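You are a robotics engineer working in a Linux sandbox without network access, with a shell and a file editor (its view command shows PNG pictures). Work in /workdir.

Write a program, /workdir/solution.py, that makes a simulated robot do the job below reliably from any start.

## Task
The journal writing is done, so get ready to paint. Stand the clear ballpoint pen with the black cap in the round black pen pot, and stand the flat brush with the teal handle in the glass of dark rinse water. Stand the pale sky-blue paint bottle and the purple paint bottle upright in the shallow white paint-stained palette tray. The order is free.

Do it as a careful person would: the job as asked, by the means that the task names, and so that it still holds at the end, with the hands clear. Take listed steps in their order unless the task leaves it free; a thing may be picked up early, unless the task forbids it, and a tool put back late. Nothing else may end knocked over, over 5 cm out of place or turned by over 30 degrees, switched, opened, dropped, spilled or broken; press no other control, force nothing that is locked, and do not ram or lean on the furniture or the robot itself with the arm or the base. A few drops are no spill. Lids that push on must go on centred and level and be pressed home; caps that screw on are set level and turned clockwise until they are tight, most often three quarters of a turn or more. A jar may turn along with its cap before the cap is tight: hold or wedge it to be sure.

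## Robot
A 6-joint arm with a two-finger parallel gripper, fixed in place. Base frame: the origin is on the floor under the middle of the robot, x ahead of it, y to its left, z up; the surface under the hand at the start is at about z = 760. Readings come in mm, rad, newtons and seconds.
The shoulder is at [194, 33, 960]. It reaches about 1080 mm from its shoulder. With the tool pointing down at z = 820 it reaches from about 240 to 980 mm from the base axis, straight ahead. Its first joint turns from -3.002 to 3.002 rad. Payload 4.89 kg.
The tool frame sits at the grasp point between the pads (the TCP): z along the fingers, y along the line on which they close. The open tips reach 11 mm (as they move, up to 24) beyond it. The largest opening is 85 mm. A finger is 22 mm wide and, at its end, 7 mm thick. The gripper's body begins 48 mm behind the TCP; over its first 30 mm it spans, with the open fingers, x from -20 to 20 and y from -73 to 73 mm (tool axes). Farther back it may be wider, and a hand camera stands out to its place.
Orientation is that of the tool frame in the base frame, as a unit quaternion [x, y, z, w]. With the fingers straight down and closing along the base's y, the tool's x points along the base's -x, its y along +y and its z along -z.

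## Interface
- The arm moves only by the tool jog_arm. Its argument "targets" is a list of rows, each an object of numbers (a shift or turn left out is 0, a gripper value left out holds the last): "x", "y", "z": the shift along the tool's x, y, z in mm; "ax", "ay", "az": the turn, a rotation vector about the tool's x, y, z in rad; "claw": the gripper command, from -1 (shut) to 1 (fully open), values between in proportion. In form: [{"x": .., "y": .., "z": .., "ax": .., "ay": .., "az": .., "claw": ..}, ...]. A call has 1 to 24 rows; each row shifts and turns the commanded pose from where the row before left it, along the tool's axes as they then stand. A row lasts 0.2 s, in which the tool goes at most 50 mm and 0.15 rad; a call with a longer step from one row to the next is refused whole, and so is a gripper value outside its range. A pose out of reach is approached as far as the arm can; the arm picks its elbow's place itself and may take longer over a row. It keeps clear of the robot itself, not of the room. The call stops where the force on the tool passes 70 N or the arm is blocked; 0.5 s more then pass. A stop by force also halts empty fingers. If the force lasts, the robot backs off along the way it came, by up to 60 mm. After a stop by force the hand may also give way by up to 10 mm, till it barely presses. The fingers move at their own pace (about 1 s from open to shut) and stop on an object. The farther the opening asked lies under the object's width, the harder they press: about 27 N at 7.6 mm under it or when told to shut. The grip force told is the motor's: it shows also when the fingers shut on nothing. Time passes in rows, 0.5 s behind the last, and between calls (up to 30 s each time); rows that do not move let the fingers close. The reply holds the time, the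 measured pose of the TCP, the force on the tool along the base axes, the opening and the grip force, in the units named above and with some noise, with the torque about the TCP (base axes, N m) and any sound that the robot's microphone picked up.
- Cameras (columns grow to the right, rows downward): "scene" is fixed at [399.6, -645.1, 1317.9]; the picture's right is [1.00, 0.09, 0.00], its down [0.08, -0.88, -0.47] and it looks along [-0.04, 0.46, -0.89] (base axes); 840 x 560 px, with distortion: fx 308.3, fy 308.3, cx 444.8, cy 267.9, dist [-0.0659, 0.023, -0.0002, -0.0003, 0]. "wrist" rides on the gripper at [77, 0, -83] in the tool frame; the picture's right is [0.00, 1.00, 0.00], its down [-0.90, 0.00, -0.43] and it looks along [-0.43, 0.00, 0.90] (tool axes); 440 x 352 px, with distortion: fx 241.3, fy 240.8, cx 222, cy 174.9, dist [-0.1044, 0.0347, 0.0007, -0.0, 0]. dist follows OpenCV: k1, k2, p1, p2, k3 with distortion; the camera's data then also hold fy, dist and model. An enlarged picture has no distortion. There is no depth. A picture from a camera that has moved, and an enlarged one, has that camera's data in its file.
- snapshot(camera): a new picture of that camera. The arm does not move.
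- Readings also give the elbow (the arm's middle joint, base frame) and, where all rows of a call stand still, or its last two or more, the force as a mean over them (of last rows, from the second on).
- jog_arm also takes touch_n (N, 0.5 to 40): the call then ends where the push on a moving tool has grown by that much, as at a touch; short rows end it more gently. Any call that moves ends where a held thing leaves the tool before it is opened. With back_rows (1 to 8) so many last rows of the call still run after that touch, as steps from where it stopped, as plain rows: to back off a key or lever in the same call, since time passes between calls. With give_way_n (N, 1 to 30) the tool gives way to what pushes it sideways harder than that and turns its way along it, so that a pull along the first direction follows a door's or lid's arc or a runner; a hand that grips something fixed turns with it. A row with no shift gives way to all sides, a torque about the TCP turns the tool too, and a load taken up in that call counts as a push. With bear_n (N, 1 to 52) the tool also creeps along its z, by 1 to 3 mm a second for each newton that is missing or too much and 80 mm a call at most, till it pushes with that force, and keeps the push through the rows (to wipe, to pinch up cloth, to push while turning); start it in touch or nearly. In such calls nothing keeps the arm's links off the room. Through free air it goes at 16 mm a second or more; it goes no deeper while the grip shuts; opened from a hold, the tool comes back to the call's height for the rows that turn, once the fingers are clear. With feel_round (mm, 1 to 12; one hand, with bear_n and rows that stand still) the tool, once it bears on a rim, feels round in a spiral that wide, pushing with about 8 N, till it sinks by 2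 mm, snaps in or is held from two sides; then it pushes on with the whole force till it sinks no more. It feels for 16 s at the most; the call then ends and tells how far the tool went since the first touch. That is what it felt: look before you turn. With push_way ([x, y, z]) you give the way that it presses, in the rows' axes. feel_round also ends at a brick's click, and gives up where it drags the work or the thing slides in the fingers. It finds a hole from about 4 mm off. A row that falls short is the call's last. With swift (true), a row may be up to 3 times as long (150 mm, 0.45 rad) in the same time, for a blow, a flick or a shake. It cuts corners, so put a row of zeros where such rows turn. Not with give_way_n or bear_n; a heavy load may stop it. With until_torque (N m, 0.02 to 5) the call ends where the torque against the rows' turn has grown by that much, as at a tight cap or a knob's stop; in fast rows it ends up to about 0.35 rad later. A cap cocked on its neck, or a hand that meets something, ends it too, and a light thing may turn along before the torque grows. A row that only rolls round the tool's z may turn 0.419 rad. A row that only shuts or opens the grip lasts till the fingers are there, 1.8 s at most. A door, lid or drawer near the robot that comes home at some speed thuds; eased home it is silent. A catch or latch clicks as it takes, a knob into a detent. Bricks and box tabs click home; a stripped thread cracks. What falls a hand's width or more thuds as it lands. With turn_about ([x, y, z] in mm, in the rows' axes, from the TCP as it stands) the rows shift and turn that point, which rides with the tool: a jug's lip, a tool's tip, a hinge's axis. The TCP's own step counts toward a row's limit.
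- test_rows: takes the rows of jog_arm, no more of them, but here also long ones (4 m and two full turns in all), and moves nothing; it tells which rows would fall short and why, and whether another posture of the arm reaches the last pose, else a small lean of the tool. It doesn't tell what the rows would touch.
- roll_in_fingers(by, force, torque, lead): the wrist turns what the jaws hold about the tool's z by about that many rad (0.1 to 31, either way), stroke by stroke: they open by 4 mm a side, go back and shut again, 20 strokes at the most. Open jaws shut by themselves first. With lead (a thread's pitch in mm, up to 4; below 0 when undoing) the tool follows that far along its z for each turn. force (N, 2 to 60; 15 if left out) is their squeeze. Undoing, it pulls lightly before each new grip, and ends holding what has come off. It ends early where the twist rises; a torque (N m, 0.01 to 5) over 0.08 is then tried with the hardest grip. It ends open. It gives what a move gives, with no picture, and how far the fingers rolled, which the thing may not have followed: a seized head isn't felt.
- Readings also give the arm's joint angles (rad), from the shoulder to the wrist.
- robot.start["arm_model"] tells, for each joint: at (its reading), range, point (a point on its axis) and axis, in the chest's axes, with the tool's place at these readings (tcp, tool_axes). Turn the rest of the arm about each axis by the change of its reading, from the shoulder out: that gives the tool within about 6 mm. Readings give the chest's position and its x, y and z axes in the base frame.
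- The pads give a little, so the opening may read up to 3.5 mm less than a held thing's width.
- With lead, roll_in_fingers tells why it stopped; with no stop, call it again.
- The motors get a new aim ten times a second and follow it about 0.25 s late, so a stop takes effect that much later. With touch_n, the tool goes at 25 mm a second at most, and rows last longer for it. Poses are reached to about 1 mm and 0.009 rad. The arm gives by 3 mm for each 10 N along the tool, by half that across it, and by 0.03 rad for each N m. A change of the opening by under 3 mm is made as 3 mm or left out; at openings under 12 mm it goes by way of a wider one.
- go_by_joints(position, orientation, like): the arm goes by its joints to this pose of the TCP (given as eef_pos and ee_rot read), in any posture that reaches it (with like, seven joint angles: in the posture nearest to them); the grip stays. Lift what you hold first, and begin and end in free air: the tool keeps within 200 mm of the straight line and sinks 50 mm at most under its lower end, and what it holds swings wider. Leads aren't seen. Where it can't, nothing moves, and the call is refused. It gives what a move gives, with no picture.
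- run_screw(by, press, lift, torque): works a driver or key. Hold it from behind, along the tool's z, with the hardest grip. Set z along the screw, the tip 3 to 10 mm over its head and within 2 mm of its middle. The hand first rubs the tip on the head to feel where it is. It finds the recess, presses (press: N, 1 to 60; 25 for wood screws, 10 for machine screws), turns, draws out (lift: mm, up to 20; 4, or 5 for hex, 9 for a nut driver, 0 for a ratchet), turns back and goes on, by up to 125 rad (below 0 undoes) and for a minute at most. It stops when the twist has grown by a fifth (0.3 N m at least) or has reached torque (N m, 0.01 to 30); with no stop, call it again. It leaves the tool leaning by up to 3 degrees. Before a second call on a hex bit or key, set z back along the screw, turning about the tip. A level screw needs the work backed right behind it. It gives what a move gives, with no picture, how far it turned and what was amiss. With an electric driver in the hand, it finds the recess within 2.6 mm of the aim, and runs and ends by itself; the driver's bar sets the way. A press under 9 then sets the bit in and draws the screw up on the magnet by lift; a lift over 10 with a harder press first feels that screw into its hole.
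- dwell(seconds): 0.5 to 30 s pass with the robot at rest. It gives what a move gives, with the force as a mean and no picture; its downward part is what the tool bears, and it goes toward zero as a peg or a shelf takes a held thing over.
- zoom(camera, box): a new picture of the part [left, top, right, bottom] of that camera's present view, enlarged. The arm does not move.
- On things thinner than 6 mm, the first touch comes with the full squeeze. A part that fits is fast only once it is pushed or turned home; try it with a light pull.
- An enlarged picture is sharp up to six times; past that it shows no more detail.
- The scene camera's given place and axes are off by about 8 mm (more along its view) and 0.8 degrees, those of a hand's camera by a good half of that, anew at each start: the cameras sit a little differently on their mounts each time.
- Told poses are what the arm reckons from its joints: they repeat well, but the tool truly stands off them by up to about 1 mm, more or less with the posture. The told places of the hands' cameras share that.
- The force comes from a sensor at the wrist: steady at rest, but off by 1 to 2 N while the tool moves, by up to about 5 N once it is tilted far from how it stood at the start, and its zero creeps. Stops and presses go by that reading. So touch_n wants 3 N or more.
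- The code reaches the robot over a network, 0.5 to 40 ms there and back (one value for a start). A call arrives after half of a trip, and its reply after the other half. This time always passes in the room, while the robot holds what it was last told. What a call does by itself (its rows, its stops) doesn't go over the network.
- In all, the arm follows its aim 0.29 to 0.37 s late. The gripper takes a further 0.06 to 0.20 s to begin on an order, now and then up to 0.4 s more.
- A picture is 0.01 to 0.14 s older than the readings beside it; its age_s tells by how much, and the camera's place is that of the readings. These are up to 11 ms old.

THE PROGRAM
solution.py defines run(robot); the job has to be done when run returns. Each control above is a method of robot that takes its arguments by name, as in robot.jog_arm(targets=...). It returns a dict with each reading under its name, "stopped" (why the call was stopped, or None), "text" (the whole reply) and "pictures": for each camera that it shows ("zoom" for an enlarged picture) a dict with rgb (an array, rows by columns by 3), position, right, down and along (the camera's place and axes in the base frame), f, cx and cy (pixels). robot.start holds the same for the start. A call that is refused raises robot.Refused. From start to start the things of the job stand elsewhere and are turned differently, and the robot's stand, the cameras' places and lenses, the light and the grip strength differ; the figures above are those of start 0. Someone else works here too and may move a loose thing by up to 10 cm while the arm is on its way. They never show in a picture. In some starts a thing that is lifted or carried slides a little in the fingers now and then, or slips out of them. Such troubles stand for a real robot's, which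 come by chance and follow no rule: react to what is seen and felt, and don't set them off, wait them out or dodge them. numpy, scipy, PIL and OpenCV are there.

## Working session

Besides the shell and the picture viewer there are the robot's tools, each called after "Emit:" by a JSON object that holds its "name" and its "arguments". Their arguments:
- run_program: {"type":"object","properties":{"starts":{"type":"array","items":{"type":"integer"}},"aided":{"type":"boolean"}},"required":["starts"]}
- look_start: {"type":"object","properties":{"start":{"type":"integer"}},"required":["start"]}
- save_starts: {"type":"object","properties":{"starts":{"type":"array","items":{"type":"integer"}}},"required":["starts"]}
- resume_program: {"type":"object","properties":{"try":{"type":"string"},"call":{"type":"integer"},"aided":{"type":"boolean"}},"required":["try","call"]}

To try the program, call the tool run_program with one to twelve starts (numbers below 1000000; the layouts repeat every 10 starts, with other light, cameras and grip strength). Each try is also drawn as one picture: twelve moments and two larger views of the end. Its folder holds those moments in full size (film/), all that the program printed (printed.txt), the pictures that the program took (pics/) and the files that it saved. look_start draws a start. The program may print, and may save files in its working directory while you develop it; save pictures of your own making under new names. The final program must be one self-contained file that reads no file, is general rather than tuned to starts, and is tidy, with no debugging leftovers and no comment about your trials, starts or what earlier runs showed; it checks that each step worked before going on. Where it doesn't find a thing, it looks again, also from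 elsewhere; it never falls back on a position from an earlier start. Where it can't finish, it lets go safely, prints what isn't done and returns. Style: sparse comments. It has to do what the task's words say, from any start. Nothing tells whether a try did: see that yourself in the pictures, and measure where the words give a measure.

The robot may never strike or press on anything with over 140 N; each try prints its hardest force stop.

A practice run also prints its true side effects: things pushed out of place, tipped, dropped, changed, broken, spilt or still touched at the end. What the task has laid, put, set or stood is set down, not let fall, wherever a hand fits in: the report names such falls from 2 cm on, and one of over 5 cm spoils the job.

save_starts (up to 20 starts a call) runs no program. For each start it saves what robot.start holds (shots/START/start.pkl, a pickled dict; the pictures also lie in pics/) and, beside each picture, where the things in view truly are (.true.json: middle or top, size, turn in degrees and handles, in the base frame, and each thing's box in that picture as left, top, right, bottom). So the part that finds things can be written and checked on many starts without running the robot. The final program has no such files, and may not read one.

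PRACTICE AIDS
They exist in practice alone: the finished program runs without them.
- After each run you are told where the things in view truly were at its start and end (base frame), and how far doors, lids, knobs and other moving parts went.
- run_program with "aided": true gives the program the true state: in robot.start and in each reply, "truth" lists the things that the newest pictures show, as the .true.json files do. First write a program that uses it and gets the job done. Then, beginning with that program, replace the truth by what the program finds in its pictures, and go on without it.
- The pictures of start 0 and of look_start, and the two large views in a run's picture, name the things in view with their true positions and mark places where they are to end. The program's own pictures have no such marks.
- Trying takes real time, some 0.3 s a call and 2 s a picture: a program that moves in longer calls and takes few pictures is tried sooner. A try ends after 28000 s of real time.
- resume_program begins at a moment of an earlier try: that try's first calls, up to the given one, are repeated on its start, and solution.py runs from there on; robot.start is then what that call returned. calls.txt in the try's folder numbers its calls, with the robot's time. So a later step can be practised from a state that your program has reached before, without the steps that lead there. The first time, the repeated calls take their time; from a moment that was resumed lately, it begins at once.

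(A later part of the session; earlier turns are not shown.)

```bash
cd /workdir; sed -n 1,480p solution.py
```

```text
"""Stands the pen in the pen pot, the brush in the rinse glass, and the sky-blue and purple bottles in the tray.

Lengths are in mm and angles in rad. A thing's pose is (x, y, z, yaw, pitch) in the base frame.
"""
import itertools
from collections import namedtuple

import cv2
import numpy as np
from scipy.optimize import least_squares
from scipy.spatial.transform import Rotation as Rot

UP = np.array([0.0, 0.0, 1.0])


def unit(v):
    v = np.asarray(v, float)
    return v / np.maximum(np.linalg.norm(v, axis=-1, keepdims=True), 1e-9)


def wrap(a):
    return (a + np.pi) % (2 * np.pi) - np.pi


def heading(a):
    return np.stack([np.cos(a), np.sin(a), np.zeros_like(a)], -1)


def tool_axes(yaw, tilt=0.0, roll=0.0):
    """Fingers down, hand camera opposite to yaw; a positive tilt swings the fingers toward yaw."""
    angles = np.stack(np.broadcast_arrays(yaw, roll, np.pi - np.asarray(tilt)), -1)
    return Rot.from_euler('ZXY', angles).as_matrix()


class Chain:
    """Closed-form inverse kinematics, elbow up."""

    def __init__(self, start):
        model = start['arm_model']
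        used = [i for i, axis in enumerate(model['axis']) if np.any(axis)]
        pts = np.array(model['point'])[used]
        n = np.array(model['axis'])[used[1]]
        flat = lambda v: np.linalg.norm(v - (v @ n) * n)
        self.base = pts[0] + start['chest position']
        self.limits = np.array(model['range'])[used]
        self.upper, self.fore = flat(pts[2] - pts[1]), flat(pts[3] - pts[2])
        self.offset = (pts[4] - pts[0]) @ n
        self.link = abs((pts[5] - pts[4]) @ np.array(model['axis'])[used[4]])
        self.hand = (np.array(model['tcp']) - pts[4]) @ np.array(model['axis'])[used[5]]

    def solve(self, p, R):
        """Joint angles, the least room to a limit (rad), and points of the wrist, for arrays of poses."""
        tx, tz = R[..., 0], R[..., 2]
        dot = lambda a, b: np.sum(a * b, -1)
        c = p - self.hand * tz - self.base
        rho = np.maximum(np.hypot(c[..., 0], c[..., 1]), 1.0)
        q1 = np.arctan2(c[..., 1], c[..., 0]) - np.arcsin(np.minimum(self.offset / rho, 1))
        out = heading(q1)
        n = np.cross(UP, out)
        q5 = np.arccos(np.clip(dot(tz, n), -1, 1))
        pitch = np.arctan2(-dot(tz, out), -tz[..., 2])
        w = out * np.cos(pitch)[..., None] - UP * np.sin(pitch)[..., None]
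        knee = c - self.link * w
        r, h = dot(knee, out), knee[..., 2]
        bend = (r * r + h * h - self.upper ** 2 - self.fore ** 2) / (2 * self.upper * self.fore)
        q3 = np.arccos(np.clip(bend, -1, 1))
        q2 = np.arctan2(r, h) - np.arctan2(self.fore * np.sin(q3), self.upper + self.fore * np.cos(q3))
        q6 = np.arctan2(dot(tx, np.cross(w, tz)), -dot(tx, w))
        q = np.stack([q1, q2, q3, q2 + q3 - pitch, q5, q6], -1)
        room = np.minimum(q - self.limits[:, 0], self.limits[:, 1] - q).min(-1)
        room = np.minimum.reduce([room, q3 - 0.25, np.sin(q5) - 0.3, (r - 130) / 300, (rho - self.offset - 70) / 300])
        return q, room, np.stack([c, knee, knee - self.offset * n], -2) + self.base


DESK = 760.0
FULL_OPEN = 85.0
LEAN = np.radians(31)

# Length, radius with a margin, width between the pads, distance of the lower end from the pose, and lean when stood.
Shape = namedtuple('Shape', 'length radius width foot lean')
BOTTLE = Shape(99, 19, 35, 44, 0)
SHAPES = {'blue': BOTTLE, 'purple': BOTTLE, 'brush': Shape(200, 10, 10, 100, LEAN), 'pen': Shape(165, 6, 10, 72, LEAN)}


class Trouble(Exception):
    pass


class Dropped(Exception):
    pass


class Load:
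    """What the hand holds: its lower end, its way up and its outline in tool axes, and the hand's tilt that stands it."""

    def __init__(self, name, end, along):
        self.name, self.end, self.along, self.shape = name, end, along, SHAPES[name]
        length, radius = self.shape[:2]
        self.balls = [(*(end + s * along), radius) for s in np.arange(radius / 2, length, radius / 2)]
        self.tilt = np.arctan2(-along[0], -along[2]) - self.shape.lean


def grid(*axes):
    return np.array(list(itertools.product(*axes)), float).T


def tip_reach(width):
    return 24 - 13 * (width / FULL_OPEN) ** 2.5


def hand_balls(width):
    """The hand as balls: rows of x, y, z and radius in tool axes, the bulky ones last."""
    finger = [(x, 5, z, 6.5, 0.5) for x in (-5, 5) for z in (17, 2)]
    finger += [(6, 12, -18, 11, 0.5), (-6, 12, -18, 11, 0.5), (0, 30, -45, 17, 0.3), (0, 47, -75, 18, 0.125), (0, 16, -72, 23, 0)]
    body = [(0, 0, -125, 42, 0), (0, 0, -180, 42, 0), (82, 0, -100, 24, 0), (-44, 0, -100, 24, 0)]
    balls = np.concatenate([finger, np.multiply(finger, (1, -1, 1, 1, -1)), body])
    return balls[:, :4] + np.multiply.outer(width, np.outer(balls[:, 4], (0, 1, 0, 0)))


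def clearance(points, radii, posts):
    """Least gap between balls (..., n, 3) and upright posts given as (x, y, radius, top)."""
    gap = np.full(points.shape[:-1], 1e3)
    for x, y, radius, top in posts:
        side, over = np.hypot(points[..., 0] - x, points[..., 1] - y) - radius, points[..., 2] - top
        gap = np.minimum(gap, np.hypot(np.maximum(side, 0), np.maximum(over, 0)) + np.minimum(np.maximum(side, over), 0))
    return (gap - radii).min(-1)


def placed(balls, p, R):
    return p[..., None, :] + balls[..., :3] @ np.swapaxes(R, -1, -2)


def angles_of(R):
    """Yaw, tilt and roll of tool_axes."""
    yaw, roll, pitch = Rot.from_matrix(R @ tool_axes(0.0).T).as_euler('ZXY')
    return np.array([yaw, -pitch, roll])


def row_between(p0, R0, p1, R1):
    step = np.r_[R0.T @ (p1 - p0), Rot.from_matrix(R0.T @ R1).as_rotvec()]
    return dict(zip(('x', 'y', 'z', 'ax', 'ay', 'az'), step.tolist()))


def line(p0, a0, p1, a1, step=45.0):
    turn = np.linalg.norm(a1 - a0) * (1 + max(abs(a0[2]), abs(a1[2])) / 2)
    n = int(np.ceil(max(np.linalg.norm(p1 - p0) / step, turn / min(0.14, step / 200), 1)))
    s = np.arange(1, n + 1)[:, None] / n
    return list(zip(p0 + s * (p1 - p0), tool_axes(*(a0 + s * (a1 - a0)).T)))


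class Arm:
    def __init__(self, robot):
        self.robot = robot
        self.chain = Chain(robot.start)
        self.reply = robot.start
        self.p, self.R = self.measured()
        self.load = None

    def measured(self):
        return np.array(self.reply['eef_pos'], float), Rot.from_quat(self.reply['ee_rot']).as_matrix()

    @property
    def width(self):
        return self.reply['width']

    def follow(self, poses, width=None, **options):
        """Runs through the poses, one per row; returns whether it got through them all."""
        for first in range(0, len(poses), 24):
            rows = []
            for p, R in poses[first:first + 24]:
                rows.append(row_between(self.p, self.R, p, R))
                if width is not None:
                    rows[-1]['claw'] = float(np.clip(2 * width / FULL_OPEN - 1, -1, 1))
                self.p, self.R = p, R
            before = self.width
            try:
                self.reply = self.robot.jog_arm(targets=rows, **options)
            except self.robot.Refused as refusal:
                self.p, self.R = self.measured()
                raise Trouble(f'a move was refused: {refusal}')
            p, R = self.measured()
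            off = np.linalg.norm(p - self.p) > 15 or Rot.from_matrix(R.T @ self.R).magnitude() > 0.06
            stopped = off or self.reply['stopped']
            if stopped:
                self.p, self.R = p, R
            if self.load:
                self.check_load(before)
            if stopped:
                return False
        return True

    def check_load(self, before):
        load = self.load
        if self.width < 0.6 * load.shape.width - 3:
            self.load = None
            raise Dropped(load.name)
        if self.width < before - 4:
            print(f'the {load.name} has slid to its thin end')
            self.load = Load(load.name, load.end - 47 * load.along, load.along)

    def shift(self, to, step=25.0, **options):
        a = angles_of(self.R)
        return self.follow(line(self.p, a, np.asarray(to, float), a, step), **options)

    def stay(self, width=None):
        self.follow([(self.p, self.R)], width=width)
        self.p = self.measured()[0]

    def allows(self, poses):
        """Whether the arm can run through the poses in its posture without meeting the robot's body."""
        p, R = map(np.array, zip((self.p, self.R), *poses))
        q, room, _ = self.chain.solve(p, R)
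        if room[1:].min() < min(room[0], 0) - 0.02 or np.abs(np.diff(q, axis=0)).max() > 0.6:
            return False
        if np.abs(q[:, 0]).max() < 1.5 and q[:, 1].min() > 0:
            return True
        picks = np.unique(np.linspace(0, len(poses), 25).round().astype(int))
        rows = [row_between(p[i], R[i], p[j], R[j]) for i, j in zip(picks, picks[1:])]
        try:
            return 'would fall short' not in self.robot.test_rows(targets=rows)
        except self.robot.Refused:
            return False

    def easy_reach(self, p):
        out = (p[:3] - self.chain.base) * [1, 1, 0]
        return p[:3] + unit(out) * (np.clip(np.linalg.norm(out), 450, 700) - np.linalg.norm(out))

    def height_over(self, posts, *axes):
        """The height of the TCP at which the hand passes over everything, and so does its load even if it swings."""
        balls = hand_balls(self.width)
        hangs = [(balls[:, 3] - balls[:, :3] @ R[2]).max() for R in axes]
        if self.load:
            hangs.append(np.linalg.norm(self.load.end) + 12)
        return max([DESK + 105] + [post[3] for post in posts]) + 15 + max(hangs)

    def keeps_clear(self, poses, posts):
        balls = np.array([*hand_balls(self.width), *(self.load.balls if self.load else ())])
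        gaps = clearance(placed(balls, *map(np.array, zip((self.p, self.R), *poses))), balls[:, 3], posts)
        return gaps.min() > min(gaps[0], gaps[-1], 5) - 1

    def route(self, stops, R, posts):
        """Poses that lead over the posts to the first stop, turning whichever way the wrist allows."""
        p, step = stops[0], 30 if self.load else 45
        a0, a1 = angles_of(self.R), angles_of(R)
        turn = wrap(a1[0] - a0[0])
        onward = [pose for A, B in zip(stops, stops[1:]) for pose in line(A, a1, B, a1)]
        nearby = np.linalg.norm(p - self.p) < 15 and np.abs(wrap(a1 - a0)).max() < 0.1
        height = 0 if nearby else self.height_over(posts, self.R, R, tool_axes(0.0))
        tops = np.array([(*v[:2], max(v[2], height)) for v in (self.p, p)])
        outward = unit((tops - self.chain.base) * [1, 1, 0])
        frontward = np.cross(outward, UP) * np.tanh(3 * outward[:, 1:2])
        inward = unit([self.easy_reach(top) - top for top in tops])
        # Near the robot's mast and at full stretch the hand can rise and sink only aslant.
        for slant, via in itertools.product((0, 100 * frontward, 70 * inward), ((), (0.25, 0.5, 0.75))):
            top0, top1 = tops + slant
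            for way in (turn, turn - np.sign(turn) * 2 * np.pi):
                a1[0] = a0[0] + way
                middle = [(self.easy_reach(top0 + s * (top1 - top0)), np.array([a0[0] + s * way, 0, 0])) for s in via]
                corners = [(self.p, a0), (top0, a0), *middle, (top1, a1), (p, a1)]
                poses = [pose for A, B in zip(corners, corners[1:]) if np.abs(np.r_[A[0] - B[0], A[1] - B[1]]).max() > 1e-3
                         for pose in line(*A, *B, step)] or [(p, R)]
                if self.keeps_clear(poses, posts) and self.allows(poses + onward):
                    return poses
        return None

    def merits(self, stops, R, posts, width, want):
        """Rates candidate moves, stops (n, m, 3) at axes R (n, 3, 3); those that can't be made get -inf."""
        axes = np.broadcast_to(R[:, None], stops.shape + (3,))
        q, room, wrist = self.chain.solve(stops, axes)
        centres = np.concatenate([placed(hand_balls(np.reshape(width, (-1, 1))), stops, axes), wrist], -2)
        radii = np.r_[hand_balls(0)[:, 3], [65] * 3]
        gap = np.minimum(clearance(centres, radii, posts), (centres[..., -7:, 2] - radii[-7:]).min(-1) - DESK - 30).min(1)
        room = np.where(np.ptp(q[..., 5], axis=1) > 2, -1, room.min(1))
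        strain = 0.1 * np.abs(q[:, 0] - self.chain.solve(self.p, self.R)[0]).max(-1)
        strain += 40 * np.maximum(np.abs(q[..., 0]).max(1) - 1.84, 0) + 3 * np.maximum(-q[..., 1].min(1) - 0.25, 0)
        merit = 3 * np.minimum(gap / want, 1) + 6 * np.minimum(room, 0.3) - strain
        return np.where((room > 0.02) & (gap > -6), merit, -np.inf)

    def go_best(self, stops, R, cost, posts, width, want=15.0):
        """Goes to the start of the best of the candidate moves; returns its index."""
        merit = self.merits(stops, R, posts, width, want) - cost
        wrists = stops[:, -1] - self.chain.hand * R[..., 2]
        for _ in range(min(np.isfinite(merit).sum(), 25)):
            i = merit.argmax()
            poses = self.route(stops[i], R[i], posts)
            if poses:
                if not self.follow(poses, width=None if self.load else FULL_OPEN):
                    raise Trouble('the arm was stopped on its way')
                return i
            merit -= np.linalg.norm(wrists - wrists[i], axis=1) < 30
            merit[i] = -np.inf
        raise Trouble('there is no way for the arm')


def hand_outline(width):
    """Balls (x, y, z, radius in tool axes) that cover what the hand hides from its camera."""
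    h, end = width / 2, tip_reach(width)
    pads = [(x, s * (h + 4), end - back, 6) for s in (-1, 1) for x in (-7, 0, 7) for back in range(3, 40, 5)]
    links = [(x, s * y, z, r) for s in (-1, 1) for x, y, z, r in (
        (5, h + 9, end - 42, 13), (5, h + 15, end - 52, 16), (5, 0.6 * h + 30, -50, 20), (5, 0.5 * h + 12, -55, 16))]
    return pads + links + [(3, y, -71, 27) for y in (-18, 0, 18)]


class View:
    """An undistorted picture of the hand camera, its colours as log brightness, redness and yellowness."""

    def __init__(self, picture, pose, width, load=()):
        pad = 24
        h, w = picture['rgb'].shape[:2]
        lens = np.array([[picture['f'], 0, picture['cx']], [0, picture.get('fy', picture['f']), picture['cy']], [0, 0, 1]])
        self.lens = lens + [[0, 0, pad], [0, 0, pad], [0, 0, 0]]
        u, v = cv2.initUndistortRectifyMap(lens, np.array(picture.get('dist', np.zeros(5)), float), None, self.lens,
                                           (w + 2 * pad, h + 2 * pad), cv2.CV_32FC1)
        self.inside = (u > 0) & (u < w - 1) & (v > 0) & (v < h - 1)
        rgb = cv2.remap(picture['rgb'], u, v, cv2.INTER_CUBIC, borderMode=cv2.BORDER_REPLICATE)
        r, g, b = np.log(cv2.GaussianBlur(rgb.astype(np.float32), (0, 0), 0.7) + 8).transpose(2, 0, 1)
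        self.whole = np.dstack([(r + g + b) / 3, r - g, g - b])
        self.told = np.array([picture[k] for k in ('right', 'down', 'along')]), np.array(picture['position'])
        self.pose, self.hidden = pose, np.array([*hand_outline(width), *load])
        self.remount(np.zeros(6))

    def remount(self, mount):
        """Applies a correction (shift, turn) to the told place of the camera."""
        axes, position = self.told
        self.axes = Rot.from_rotvec(mount[3:]).as_matrix() @ axes
        self.position = position + mount[:3] @ axes
        h, w = self.inside.shape
        rays = self.rays(np.stack(np.meshgrid(np.arange(0, w, 4) + 1.5, np.arange(0, h, 4) + 1.5), -1)) @ self.axes
        balls = self.pose[0] + self.hidden[:, :3] @ self.pose[1].T - self.position
        clear = (rays @ balls.T < np.sqrt(np.maximum(np.sum(balls ** 2, 1) - self.hidden[:, 3] ** 2, 0))).all(-1)
        self.free = self.inside & (cv2.resize(clear.astype(np.float32), (w, h)) > 0.8)
        self.colours = np.where(self.free[..., None], self.whole, np.float32('nan'))

    def rays(self, pixels):
        """Directions in the camera's axes."""
        return unit(np.concatenate([pixels, np.ones_like(pixels[..., :1])], -1) @ np.linalg.inv(self.lens).T)

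    def project(self, points):
        q = (points - self.position).reshape(-1, 3).astype(np.float32) @ (self.lens @ self.axes).T.astype(np.float32)
        return (q[:, :2] / np.maximum(q[:, 2:], 1)).reshape(*points.shape[:-1], 2)

    def sample(self, points):
        """Colours at points in the room, channel first; NaN where out of sight."""
        pixels = self.project(points).reshape(len(points), -1, 2)
        colours = cv2.remap(self.colours, pixels, None, cv2.INTER_LINEAR, borderValue=(np.nan,) * 3)
        return np.moveaxis(colours, -1, 0).reshape(3, *points.shape[:-1])


def ray_pass(origin_a, a, origin_b, b):
    """For pairs of rays: the angle by which they miss each other, and the point where they come nearest."""
    gap, normal = origin_b - origin_a, np.cross(a, b)
    size = np.maximum(np.sum(normal ** 2, -1), 1e-6)
    s, t = (np.sum(np.cross(gap, v) * normal, -1) / size for v in (b, a))
    return np.sum(gap * unit(normal), -1) / np.maximum(np.hypot(s, t), 1), origin_a + s[:, None] * a


class Mount:
    """Works out how the hand camera truly sits from features that two pictures share."""
    SPREAD = np.array([4, 4, 4, 0.006, 0.006, 0.006])

    def __init__(self):
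        self.correction = np.zeros(6)
        self.marks, self.pairs, self.points = [], [], []

    def add(self, view):
        image = cv2.normalize(view.whole[..., 0], None, 0, 255, cv2.NORM_MINMAX, cv2.CV_8U)
        mask = cv2.erode(view.free.astype(np.uint8), np.ones((13, 13)))
        keys, looks = cv2.SIFT_create(700, contrastThreshold=0.02).detectAndCompute(image, mask)
        if len(keys) < 10:
            return
        rays = view.rays(np.array([key.pt for key in keys]) - 0.25)
        axes, at = view.told
        for (old_axes, old_at), old_rays, old_looks in self.marks:
            matches = cv2.BFMatcher().knnMatch(looks, old_looks, k=2)
            found = [(m.queryIdx, m.trainIdx) for m, n in matches if m.distance < 0.8 * n.distance]
            i, j = np.array(found, int).reshape(-1, 2).T
            a, b = rays[i] @ axes, old_rays[j] @ old_axes
            miss, point = ray_pass(at, a, old_at, b)
            good = (np.abs(miss) < 0.06) & (np.abs(point[:, 2] - DESK - 30) < 90) & (np.sum(a * b, 1) < 0.99)
            if good.sum() >= 5:
                picks = np.flatnonzero(good)[::1 + good.sum() // 40]
                self.pairs += [[(*axes, at, rays[i[k]]), (*old_axes, old_at, old_rays[j[k]])] for k in picks]
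                self.points += list(point[picks])
        self.marks.append((view.told, rays, looks))

    def solve(self):
        if len(self.pairs) < 30:
            return
        sides = np.array(self.pairs).transpose(1, 0, 2, 3)

        def errors(scaled):
            shift, turn = np.split(scaled * self.SPREAD, 2)
            lines = [v for s in sides for v in (
                s[:, 3] + shift @ s[:, :3], np.einsum('ni,nij->nj', Rot.from_rotvec(-turn).apply(s[:, 4]), s[:, :3]))]
            return np.r_[0.5 * scaled, ray_pass(*lines)[0] / 0.003]

        self.correction = least_squares(errors, self.correction / self.SPREAD, loss='soft_l1').x * self.SPREAD


TURN = 2 * np.pi


def ramp(x, zero, one):
    return np.clip((x - zero) / (one - zero), 0, 1)


def band(x, low, high, soft):
    return ramp(x, low - soft, low) * ramp(x, high + soft, high)


def share(values, least=0.5):
    """Per candidate, the mean over the points in sight; it fades where too few of them are."""
    values = values.reshape(len(values), -1)
    seen = np.isfinite(values)
    return np.where(seen, values, 0).sum(1) / np.maximum(seen.sum(1), least * values.shape[1])


def gold(c):
    return ramp(c[2], 0.16, 0.36) * band(c[1], 0.15, 0.38, 0.1)


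def sky_blue(c):
    return band(c[1], -0.24, -0.06, 0.08) * band(c[2], -0.25, -0.06, 0.06) * ramp(c[0], 3.7, 4.2)


def purple(c):
    return ramp(-c[2], 0.14, 0.3) * band(c[1] / np.maximum(-c[2], 0.1), 0.45, 1.15, 0.3)


def pink(c):
    return ramp(c[1], 0.3, 0.55) * ramp(c[1] / np.maximum(-c[2], 0.1), 1.1, 1.5) * ramp(-c[2], 0.1, 0.2)


def teal(c):
    return ramp(c[1], 0.04, -0.12) * band(c[2], -0.04, 0.2, 0.07)


def orange(c):
    return ramp(c[1], 0.26, 0.38) * ramp(c[2], 0.15, 0.35)


def grey(c):
    return band(c[1], 0.0, 0.14, 0.1) * band(c[2], -0.16, 0.02, 0.12)


def overlap(a, b):
    """The product of two colour differences, hue weighing more than brightness."""
    return a[0] * b[0] + 9 * (a[1] * b[1] + a[2] * b[2])


def unlike(a, b):
    return np.sqrt(overlap(a - b, a - b))


def ridge(middle, left, right):
    """How far a colour stands out the same way from both its neighbours."""
    return np.sqrt(np.maximum(overlap(middle - left, middle - right), 0))


def axis_of(poses):
    yaw, pitch = poses[..., 3], poses[..., 4]
    return np.stack([np.cos(yaw) * np.cos(pitch), np.sin(yaw) * np.cos(pitch), np.sin(pitch)], -1)


class Probe:
    """Samples a view around candidate poses (x, y, z, yaw, pitch): along the axis, across it and toward the camera."""

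    def __init__(self, view, poses, flat=False):
        self.view, self.origin = view, poses[:, None, :3]
        axis = axis_of(poses)
        self.sight = unit(view.position - poses[:, :3])
        across = unit(np.cross(UP if flat else self.sight + 1e-4, axis))
        self.frame = np.stack([axis, across, np.cross(axis, across)], 1)

    def __call__(self, along, across=0.0, out=0.0):
        local = np.stack(np.broadcast_arrays(along, across, out), -1)
        points = self.origin + local.reshape(-1, 3) @ self.frame
        return self.view.sample(points).reshape(3, -1, *local.shape[:-1])

    def around(self, along, radius, angles):
```

```bash
cd /workdir; sed -n 480,900p solution.py
```

```text
    def around(self, along, radius, angles):
        return self(along, radius * np.sin(angles), radius * np.cos(angles))


def circle(n):
    return (np.arange(n) + 0.5) * TURN / n


def column(*values):
    return np.array(values, float)[:, None]


FRONT = np.radians([-50, -25, 0, 25, 50])


def rate_standing(view, poses, paint):
    """A bottle upright, placed by the middle of its cap: sticker in a gold ring, gold side, coloured shoulder."""
    at = Probe(view, poses)
    top, side = ramp(at.sight[:, 2], 0.25, 0.7), ramp(at.sight[:, 2], 1.0, 0.85)
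    sticker = at.around(10.5, column(3, 7.5), circle(8))
    ring = at.around(10.5, 11.8, circle(16))
    rim = share(ramp(ring[2] - share(sticker[2], 0.1)[:, None], 0.08, 0.35) * ramp(ring[2], 0.0, 0.15))
    cap = share(gold(at.around(column(-7, 0, 7), 13.5, FRONT)))
    shoulder = share(paint(at.around(column(-13.5, -17, -21), column(14.5, 16.5, 17.5), FRONT)))
    colour = (top * share(paint(sticker)) + side * shoulder) / (top + side)
    return np.sqrt(colour * (top * rim ** 2 + side * cap) / (top + side))


def rate_lying(view, poses, paint):
    at = Probe(view, poses)
    cap = share(gold(at.around(column(38, 45, 52), 13.5, FRONT)))
    shoulder = share(paint(at.around(column(31, 27, 23), column(14.5, 16.5, 17.5), FRONT)))
    foot = share(paint(at.around(column(-38.5, -42), 17.5, FRONT)))
    along, sides = column(-35, -20, -5, 10, 22), np.array([-1, 1])
    outside = at(along, 22 * sides)
    outline = share(ramp(unlike(at(along, 14 * sides), outside), 0.1, 0.5) * (1 - paint(outside)))
    return (cap * shoulder * (0.2 + 0.8 * foot) * outline) ** 0.4


def rate_brush(view, poses):
    at = Probe(view, poses)
    along = np.linspace(-94, 35, 12)
    middle = at(along[:, None], np.array([-1.2, 1.2]))
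    redder = np.fmin(at(along, -9)[1], at(along, 9)[1])[..., None] - middle[1]
    handle = share(teal(middle) * ramp(redder, 0.0, 0.3))
    collar = share(teal(at(np.array([28, 32, 36]))))
    metal = at(np.array([43, 48, 56, 66]))
    ferrule = share((1 - teal(metal)) * ramp(metal[2], 0.25, 0.12))
    bristles = share(orange(at(column(84, 90, 96), np.array([-2, 2]))))
    end = 1 - share(teal(at(np.array([-104, -110, -118]))))
    return np.sqrt(handle * ferrule * end) * (0.65 + 0.15 * collar + 0.2 * bristles)


def veil(ground, opacity, brightness):
    """The change of colour that a grey, partly opaque thing brings to its ground."""
    return opacity * np.stack([brightness - ground[0], 0.75 * (0.05 - ground[1]), 0.85 * (-0.07 - ground[2])])


def rate_barrel(at):
    """A clear tube round a darker ink core, against whatever lies beside it and in somewhat more or less light."""
    across = np.arange(-6, 7, 2)
    opacity, brightness = np.array([[0.85, 0.65, 0.4, 0.1], [4.24, 4.38, 4.52, 4.45]])[:, np.abs(across) // 2]
    c = at(column(*range(-40, 54, 10)), np.r_[-9.5, across, 9.5])
    left, right = c[..., :1], c[..., -1:]
    ground = left + (right - left) * ramp(across, -4, 4)
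    seen, wanted = c[..., 1:-1] - ground, veil(ground, opacity, brightness)
    for shape, limits in ((opacity, (-0.12, 0.12)), (np.exp(-across ** 2 / 4), (-0.3, -0.05))):
        wanted[0] += shape * np.clip(share((seen[0] - wanted[0]) * shape, 0.1) / np.mean(shape ** 2), *limits)[:, None, None]
    size = overlap(seen, seen) + overlap(wanted, wanted) + 0.1 * unlike(left, right) ** 2
    match = (2 * overlap(seen, wanted).mean(-1) + 0.004) / (size.mean(-1) + 0.006)
    return share(ramp(match, 0.3, 0.92), 0.7)


def rate_cap(at):
    """Black across most of its width, even where it gleams."""
    along = np.array([-86, -78, -70, -64, -59])
    cap = at(along[:, None], np.array([-3.5, -1.2, 1.2, 3.5]))
    darkest, _, third, _ = np.moveaxis(np.sort(cap[0], -1), -1, 0)
    beside = np.fmin(at(along, -10)[0], at(along, 10)[0])
    black = ramp(darkest, 4.05, 3.6) * ramp(beside - darkest, -0.2, 0.15) * ramp(np.hypot(*cap[1:].mean(-1)), 0.4, 0.27)
    return share(black * (0.3 + 0.7 * ramp(third, 4.25, 3.85)))


def rate_pen(view, poses):
    at = Probe(view, poses)
    joints = share(ramp(at(np.array([-53, 54]))[0] - at(np.array([-59, 61]))[0], 0.0, 0.45))
    along = np.array([-112, -103, 80, 90])
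    ends = 1 - share(ramp(ridge(at(along), at(along, -7.5), at(along, 7.5)), 0.15, 0.4), 1)
    return (rate_barrel(at) * rate_cap(at) * ends) ** 0.7 * (0.7 + 0.3 * joints)


def rate_leaning_pen(view, poses):
    at = Probe(view, poses)
    return rate_barrel(at) * np.sqrt(rate_cap(at))


def rate_leaning_brush(view, poses):
    at = Probe(view, poses)
    along = np.linspace(-92, 25, 12)
    middle = at(along)
    handle = share(teal(middle) * ramp(np.fmax(at(along, -9)[1], at(along, 9)[1]) - middle[1], 0.0, 0.2))
    return handle ** 1.5 * (1 - 0.7 * share(teal(at(np.array([-112, -120, -128])))))


def rim_line(view, poses, radius, gap):
    """Colours on a level circle and just beside it, as the camera sees it: inner, on, outer."""
    out = heading(circle(24))
    points = poses[:, None, :3] + radius * out
    aside = unit(np.cross(np.cross(UP, out), view.position - points))
    return [view.sample(points + k * gap * aside) for k in (-1, 0, 1)]


def dull(c):
    return ramp(c[2], 0.16, 0.06) * band(c[0], 3.1, 4.15, 0.35) * band(c[1], 0, 0.2, 0.08)


def stained(c):
    return ramp(np.abs(c[1] - 0.07), 0.06, 0.18) * ramp(c[2], 0.08, 0.0)


def rate_pot(view, poses):
    at = Probe(view, poses)
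    inner, rim, outer = rim_line(view, poses, 39, 4.5)
    line = ramp(unlike(rim, outer), 0.08, 0.5) * (0.4 + 0.6 * ramp(ridge(rim, inner, outer), 0.05, 0.3))
    line = share(line * ramp(rim[0], 4.6, 4.2) * band(rim[1], 0, 0.25, 0.1), 0.7)
    floor = at.around(-90, column(10, 22, 31), circle(8))
    even = ramp(np.abs(floor[0] - share(floor[0], 0.1)[:, None, None]), 0.6, 0.25)
    return line * np.sqrt(share(dull(floor) * even))


def rate_glass(view, poses):
    at = Probe(view, poses)
    water = at.around(-30, column(10, 22, 30), circle(12))[0]
    shore = at.around(-30, 36, circle(12))[0]
    black = share(np.maximum(ramp(water, 3.3, 2.8), 0.6 * ramp(water, 4.7, 5.0)), 0.7)
    edge = share(ramp(shore - water[:, -1], 0.15, 0.8), 0.7)
    inner, rim, outer = rim_line(view, poses, 37.5, 3.5)
    line = share(ramp(unlike(rim, outer), 0.05, 0.5), 0.7)
    return black * np.sqrt(edge * line)


def rate_flanks(view, poses, radius, depths):
    """A dark upright vessel seen from close beside it: both its edges stand out."""
    at = Probe(view, poses)
    edge = radius / np.sqrt(max(1 - (radius / np.linalg.norm((view.position - poses[:, :3].mean(0))[:2])) ** 2, 0.3))
    sides = []
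    for s in (-1, 1):
        inner, outer = (at(-column(*depths), s * (edge + np.array(by))).mean(-1) for by in ((-3, -5, -7, -9), (4, 6, 8)))
        sides.append(share(ramp(unlike(inner, outer), 0.1, 0.4) * ramp(inner[0], 4.4, 4.1)))
    return np.sqrt(sides[0] * sides[1])


def rate_tray(view, poses):
    at = Probe(view, poses, flat=True)
    ends, sides = np.linspace(-50, 50, 6), np.linspace(-100, 100, 9)
    edges = []
    for s in (-1, 1):
        for inner, outer in ((at(s * 113, ends), at(s * 121, ends)), (at(sides, s * 63), at(sides, s * 71))):
            edges.append(share(ramp(unlike(inner, outer), 0.12, 0.6) * grey(inner), 0.3))
    edges = np.sort(edges, 0)
    floor = at(np.linspace(-95, 95, 9)[:, None], np.array([-48, 48]), -13)
    pale = share(grey(floor) * ramp(floor[0], 3.6, 4.1) * ramp(floor[2], 0.02, -0.03), 0.3)
    stains = share(stained(at(np.linspace(-70, 70, 12)[:, None], np.linspace(-28, 28, 5), -13)), 0.3)
    return (0.1 * edges[0] + 0.3 * edges[1:].sum(0)) * np.sqrt(pale * ramp(stains, -0.04, 0.15))


def blur(x, along, across=None):
    return cv2.blur(np.nan_to_num(x), (across or along, along))


def flanks(c, cells):
    return np.roll(c, cells, -1), np.roll(c, -cells, -1)


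def tray_hint(c):
    return blur(grey(c) * ramp(c[0], 3.6, 4.1) + stained(c), 33, 19) * ramp(blur(stained(c), 21, 9), 0, 0.15)


def brush_hint(c):
    return blur(teal(c) * ramp(np.fmin(*flanks(c[1], 3)) - c[1], 0, 0.3), 41, 1)


def pen_hint(c):
    ground = sum(flanks(c, 3)) / 2
    seen, wanted = c - ground, veil(ground, 0.8, 4.2)
    return blur(2 * overlap(seen, wanted) / (overlap(seen, seen) + overlap(wanted, wanted) + 0.01), 33, 1)


class Model:
    """How to find one kind of thing: a quick hint over a plane through one of its parts, then a rating of poses."""

    def __init__(self, rate, height, hint, step, seeds, turns=0, part=0.0):
        self.rate, self.height, self.hint, self.step = rate, DESK + height, hint, step
        self.seeds, self.turns, self.part = seeds, turns, part

    def guesses(self, view, middle, reach, lift):
        span = np.arange(-reach, reach + 1, self.step, dtype=np.float32)
        poses, hints = [], []
        for yaw in circle(self.turns or 1) / 2:
            plane = span[:, None, None] * heading(yaw) + span[:, None] * heading(yaw + TURN / 4)
            plane += np.r_[middle[:2], self.height + lift]
            hint = np.nan_to_num(self.hint(view.sample(plane if self.turns else plane + self.part * UP))).ravel()
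            hint[(span[:, None] ** 2 + span ** 2).ravel() > reach ** 2] = 0
            keep = np.flatnonzero(hint > 0.15)
            for angles in [(yaw, 0), (yaw + np.pi, 0)] if self.turns else [(0, TURN / 4)]:
                poses.append(np.c_[plane.reshape(-1, 3)[keep], np.tile(angles, (len(keep), 1))])
                hints.append(hint[keep])
        poses = np.concatenate(poses)[np.argsort(-np.concatenate(hints))[:self.seeds]]
        poses[:, :2] -= self.part * axis_of(poses)[:, :2]
        return poses

    def search(self, view, middle, reach, most=1, lift=0.0):
        """The best distinct (score, pose) within reach of a place, on the desk or lifted above it."""
        poses = self.guesses(view, middle, reach, lift)
        scores = self.rate(view, poses) if len(poses) else []
        found = []
        while len(found) < most + 2 and len(poses) and scores.max() > 0.1:
            start = poses[scores.argmax()]
            found.append(self.refine(view, start))
            other = (np.linalg.norm(poses[:, :2] - start[:2], axis=1) > 25) | (np.cos(poses[:, 3] - start[3]) < -0.9)
            poses, scores = poses[other], scores[other]
        return sorted(found, key=lambda f: -f[0])[:most]

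    def refine(self, view, pose):
        spread = np.array([2.5 * self.step, self.step, 3 / self.turns] if self.turns else [self.step, self.step, 0])
        for draw in np.random.default_rng(0).normal(size=(7, 150, 3)):
            u = heading(pose[3])
            steps = np.r_[draw, -draw] * spread
            poses = pose + steps @ [[u[0], u[1], 0, 0, 0], [-u[1], u[0], 0, 0, 0], [0, 0, 0, 1, 0]]
            scores = self.rate(view, poses)
            elite = np.argsort(-scores)[:30]
            pose = poses[elite].mean(0)
            spread = 0.3 * spread + 0.8 * steps[elite].std(0)
        return float(scores[elite].mean()), pose


def standing_bottle(paint):
    return Model(lambda view, poses: rate_standing(view, poses, paint), 91.5,
                 lambda c: np.sqrt((blur(gold(c), 9) + 0.1) * ramp(blur(paint(c), 13), 0, 0.15)), 3, 3000)


def lying_bottle(paint):
    return Model(lambda view, poses: rate_lying(view, poses, paint), 20,
                 lambda c: np.sqrt(blur(paint(c), 3, 5) * blur(ramp(c[2], 0.25, 0.4), 11, 5)), 4, 6000, 18, 27)


PAINTS = {'blue': sky_blue, 'purple': purple, 'pink': pink}
MODELS = {
    'tray': Model(rate_tray, 17, tray_hint, 7, 8000, 30),
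    'glass': Model(rate_glass, 80, lambda c: blur(ramp(c[0], 3.3, 2.8), 13), 4, 5000, part=-30),
    'pot': Model(rate_pot, 97, lambda c: blur(dull(c), 15) - 0.3, 3, 15000, part=-90),
    'brush': Model(rate_brush, 6, brush_hint, 3, 2000, 45, -30),
    'pen': Model(rate_pen, 8, pen_hint, 3, 12000, 60),
    **{name: standing_bottle(paint) for name, paint in PAINTS.items()},
    **{'lying ' + name: lying_bottle(paint) for name, paint in PAINTS.items()},
}


# Radius against the distance from the tip, for each pair of edges that a stick shows.
OUTLINES = {'brush': [((0, 19, 30, 41, 51, 61, 77, 90, 125), (9.2, 8.7, 8.1, 6.6, 4.7, 4.6, 5.1, 5.0, 4.2))],
            'pen': [((0, 8, 16), (0.5, 2.3, 4.25)), ((0, 8, 14), (0.5, 2.3, 1.5))]}


def rate_holds(view, edges, name, holds):
    """Ways for a stick to lie between the pads: swing, tool z at the pads, length to the tip, shift, skew and roll."""
    p, R = view.pose
    swing, level, grip, shift, skew, roll = holds.T
    camera, slope = R.T @ (view.position - p), np.tan(np.radians(np.linspace(-30, 10.5, 56)))[:, None]
    ahead = (camera[0] - (camera[2] - level) * slope) / np.maximum(np.cos(swing) - np.sin(swing) * slope, 1e-3)
    from_tip = grip - ahead

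    def read(image, along, aside=0.0):
        points = np.stack([along * np.cos(swing), shift + skew * along + aside, level + along * np.sin(swing)], -1)
        return cv2.remap(image, view.project(p + points @ R.T), None, cv2.INTER_LINEAR)

    def edge_at(radius):
        return (read(edges, ahead, -radius) + read(edges, ahead, radius)) / 2

    radii = [np.interp(from_tip, *outline) for outline in OUTLINES[name]]
    radii = [r - np.maximum(r - 5, 0) * roll ** 2 for r in radii]
    fit = np.mean([edge_at(r) for r in radii], 0) - 0.3 * edge_at(radii[0] + 2) - 0.41
    if name == 'brush':
        c, end = (np.moveaxis(read(view.whole, along), -1, 0) for along in (ahead, grip - column(188, 192, 196, 204, 208, 212)))
        fit += np.select([from_tip > 61, from_tip < 19], [teal(c), orange(c)], (1 - teal(c)) * (1 - orange(c)) / 2) - 0.5
        fit += 0.035 * (teal(end)[:3].sum(0) - teal(end)[3:].sum(0))
    return np.where(from_tip > 0, fit, 0).mean(0)


def find_hold(view, name, grip):
    """How a stick lies in the fingers, told from its width and its ends: its tip and its way back, in tool axes."""
    slope = np.moveaxis(cv2.blur(cv2.Sobel(view.whole, -1, 1, 0, ksize=1), (1, 9)), -1, 0)
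    strength = np.sqrt(overlap(slope, slope))
    edges, found = (strength / (strength + 0.08)).astype(np.float32), []
    for swing in np.radians(range(-20, 101, 10)):
        hold, spread = np.array([swing, 20, grip, 0, 0, 0.3]), np.array([0.07, 2, 7, 1.2, 0.012, 0.3])
        for draw in np.random.default_rng(0).normal(size=(7, 250, 6)):
            holds = hold + draw * spread
            scores = rate_holds(view, edges, name, holds) - np.sum(((holds[:, 1:4] - [20, grip, 0]) / [60, 140, 8]) ** 2, 1)
            elite = np.argsort(-scores)[:25]
            hold, spread = holds[elite].mean(0), 0.3 * spread + 0.8 * holds[elite].std(0)
        found.append((scores[elite].mean(), *hold[:3]))
    _, swing, level, grip = max(found)
    way = np.array([np.cos(swing), 0, np.sin(swing)])
    return level * UP + grip * way, -way


CAMERA = np.array([77.0, 0.0, -83.0])
PAPER_HUE = np.array([0.065, -0.047])
SURE = {'tray': 0.8, 'glass': 0.62, 'pot': 0.62, 'brush': 0.8, 'pen': 0.85, 'blue': 0.7, 'purple': 0.7, 'pink': 0.7}
LIKELY = {'tray': 0.72, 'glass': 0.54, 'pot': 0.54, 'brush': 0.62, 'pen': 0.6, 'blue': 0.57, 'purple': 0.57}
RADII = {'glass': 39, 'pot': 41, 'blue': 17.5, 'purple': 17.5, 'pink': 17.5}


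def apart(a, b):
    return np.linalg.norm(a[:2] - b[:2])


def upright(pose):
    return pose[4] > 1


def models_of(name):
    return [MODELS[key] for key in (name, 'lying ' + name) if key in MODELS]


class Eyes:
    """Finds things with the hand camera and keeps track of where they were last seen."""

    def __init__(self, robot, arm):
        self.robot, self.arm = robot, arm
        self.mount, self.cast = Mount(), np.zeros(2)
        self.known, self.leaning, self.overview = {}, {}, []

    def posts(self, without=None):
        posts = []
        for name, pose in self.known.items():
            if name == without or (self.arm.load and name == self.arm.load.name):
                continue
            u, w = heading(pose[3]), heading(pose[3] + TURN / 4)
            if name == 'tray':
                rim = [a * u + s * 66 * w for s in (-1, 1) for a in range(-112, 113, 14)]
                rim += [s * 116 * u + a * w for s in (-1, 1) for a in range(-56, 57, 14)]
                posts += [(*(pose[:3] + at)[:2], 3, pose[2] + 1) for at in rim]
            elif name in RADII and upright(pose):
                posts.append((*pose[:2], RADII[name], pose[2] + (10.5 if name in PAINTS else 1)))
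            elif name in PAINTS:
                posts += [(*(pose[:3] + a * u)[:2], 17.5, pose[2] + 18) for a in (-30, -10, 15, 40)]
        for pose in self.leaning.values():
            posts += [(x, y, 12, z + 8) for x, y, z in pose[:3] - column(25, 50, 75, 100) * axis_of(pose)]
        return posts

    def middle(self):
        """A place well within the desk."""
        return np.mean([pose[:2] for pose in self.known.values()] or [self.arm.p[:2]], 0)

    def shoot(self):
        self.arm.stay()
        picture = self.robot.snapshot(camera='wrist')['pictures']['wrist']
        view = View(picture, self.arm.measured(), self.arm.width, self.arm.load.balls if self.arm.load else ())
        if len(self.mount.marks) < 22 and not self.arm.load:
            self.mount.add(view)
            self.mount.solve()
        return self.correct(view)

    def correct(self, view):
        view.whole[..., 1:] -= self.cast
        view.remount(self.mount.correction)
        return view

    def look_at(self, spot, yaw=None, slant=0.0, distance=305.0):
        """A picture with the spot in its clear part, from straight above or as near to the slant as the arm allows."""
        load, posts = self.arm.load, self.posts()
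        yaws, tilts, sides = grid(circle(24), np.radians(range(-38, 45, 8)), (-0.3, 0.3) if load else (0,))
        R = tool_axes(yaws, tilts)
        sight = np.einsum('nij,nj->ni', R, unit(np.c_[np.full(len(R), -0.25), sides, np.ones(len(R))]))
        level = {tilt: self.arm.height_over(posts, tool_axes(0.0, tilt)) for tilt in set(tilts)}
        lowest = np.array([level[tilt] for tilt in tilts]) + (R @ CAMERA)[:, 2] - spot[2]
        stops = spot[:3] - R @ CAMERA + sight * (np.maximum(DESK + distance - spot[2], lowest) / sight[:, 2])[:, None]
        cost = 4 * np.abs(tilts + 0.245 - slant) + (0 if yaw is None else 1.5 * np.abs(wrap(yaws - yaw)))
        if load:
            cost += np.linalg.norm(stops[:, :2] - self.middle(), axis=1) / 120
        self.arm.go_best(stops[:, None], R, cost, posts, self.arm.width if load else FULL_OPEN)
        return self.shoot()

    def sweep(self, shift=0.0):
        """Pictures of all that lies within reach."""
        views = []
        inner = [(az, 400, -0.05) for az in (-85, -45, -5, 35, 75)]
        outer = [(az, 770, 0.2) for az in (70, 42, 14, -14, -42, -70)]
        for az, radius, slant in inner + outer + [(-100, 680, 0.1)]:
            az = np.radians(az) + shift
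            spot = self.arm.chain.base * [1, 1, 0] + radius * heading(az) + DESK * UP
            try:
                views.append(self.look_at(spot, az, slant, 440))
            except Trouble:
                continue
        return views

    def begin(self):
        """Surveys the desk, settles the camera's mount on its busiest part, and takes the palest parts for white paper."""
        views = self.sweep()
        points = np.array(self.mount.points or [self.arm.p])
        crowd = (np.linalg.norm(points[:, None, :2] - points[:, :2], axis=-1) < 120).sum(1)
        spot = self.arm.easy_reach(np.r_[points[crowd.argmax(), :2], DESK])
        yaw = angles_of(self.arm.R)[0]
        for turn, slant in ((0, 0.3), (1.6, 0.0), (3.1, 0.3), (4.7, 0.0)):
            self.look_at(spot, yaw + turn, slant, 280)
        pixels = np.concatenate([view.whole[view.free][::7] for view in views])
        self.cast = np.median(pixels[pixels[:, 0] > np.percentile(pixels[:, 0], 97), 1:], 0) - PAPER_HUE
        self.overview = [self.correct(view) for view in views]

    def sightings(self, name, view, middle=None, reach=None, most=1):
        if middle is None:
            reach = view.position[2] - DESK
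            middle = view.position + 0.5 * reach * view.axes[2]
        found = [f for model in models_of(name) for f in model.search(view, middle, reach, most)]
        for cup in [self.known[cup] for cup in ('pot', 'glass') if cup in self.known and name in ('brush', 'pen')]:
            # A stick can't lie through a cup, but it can lie across its rim.
            solid = [(*cup[:2], 30, cup[2])]
            found = [f for f in found if clearance(f[1][:3] + column(0, 30, 60) * axis_of(f[1]), 0, solid) > 0]
            if apart(cup, middle) < reach:
```

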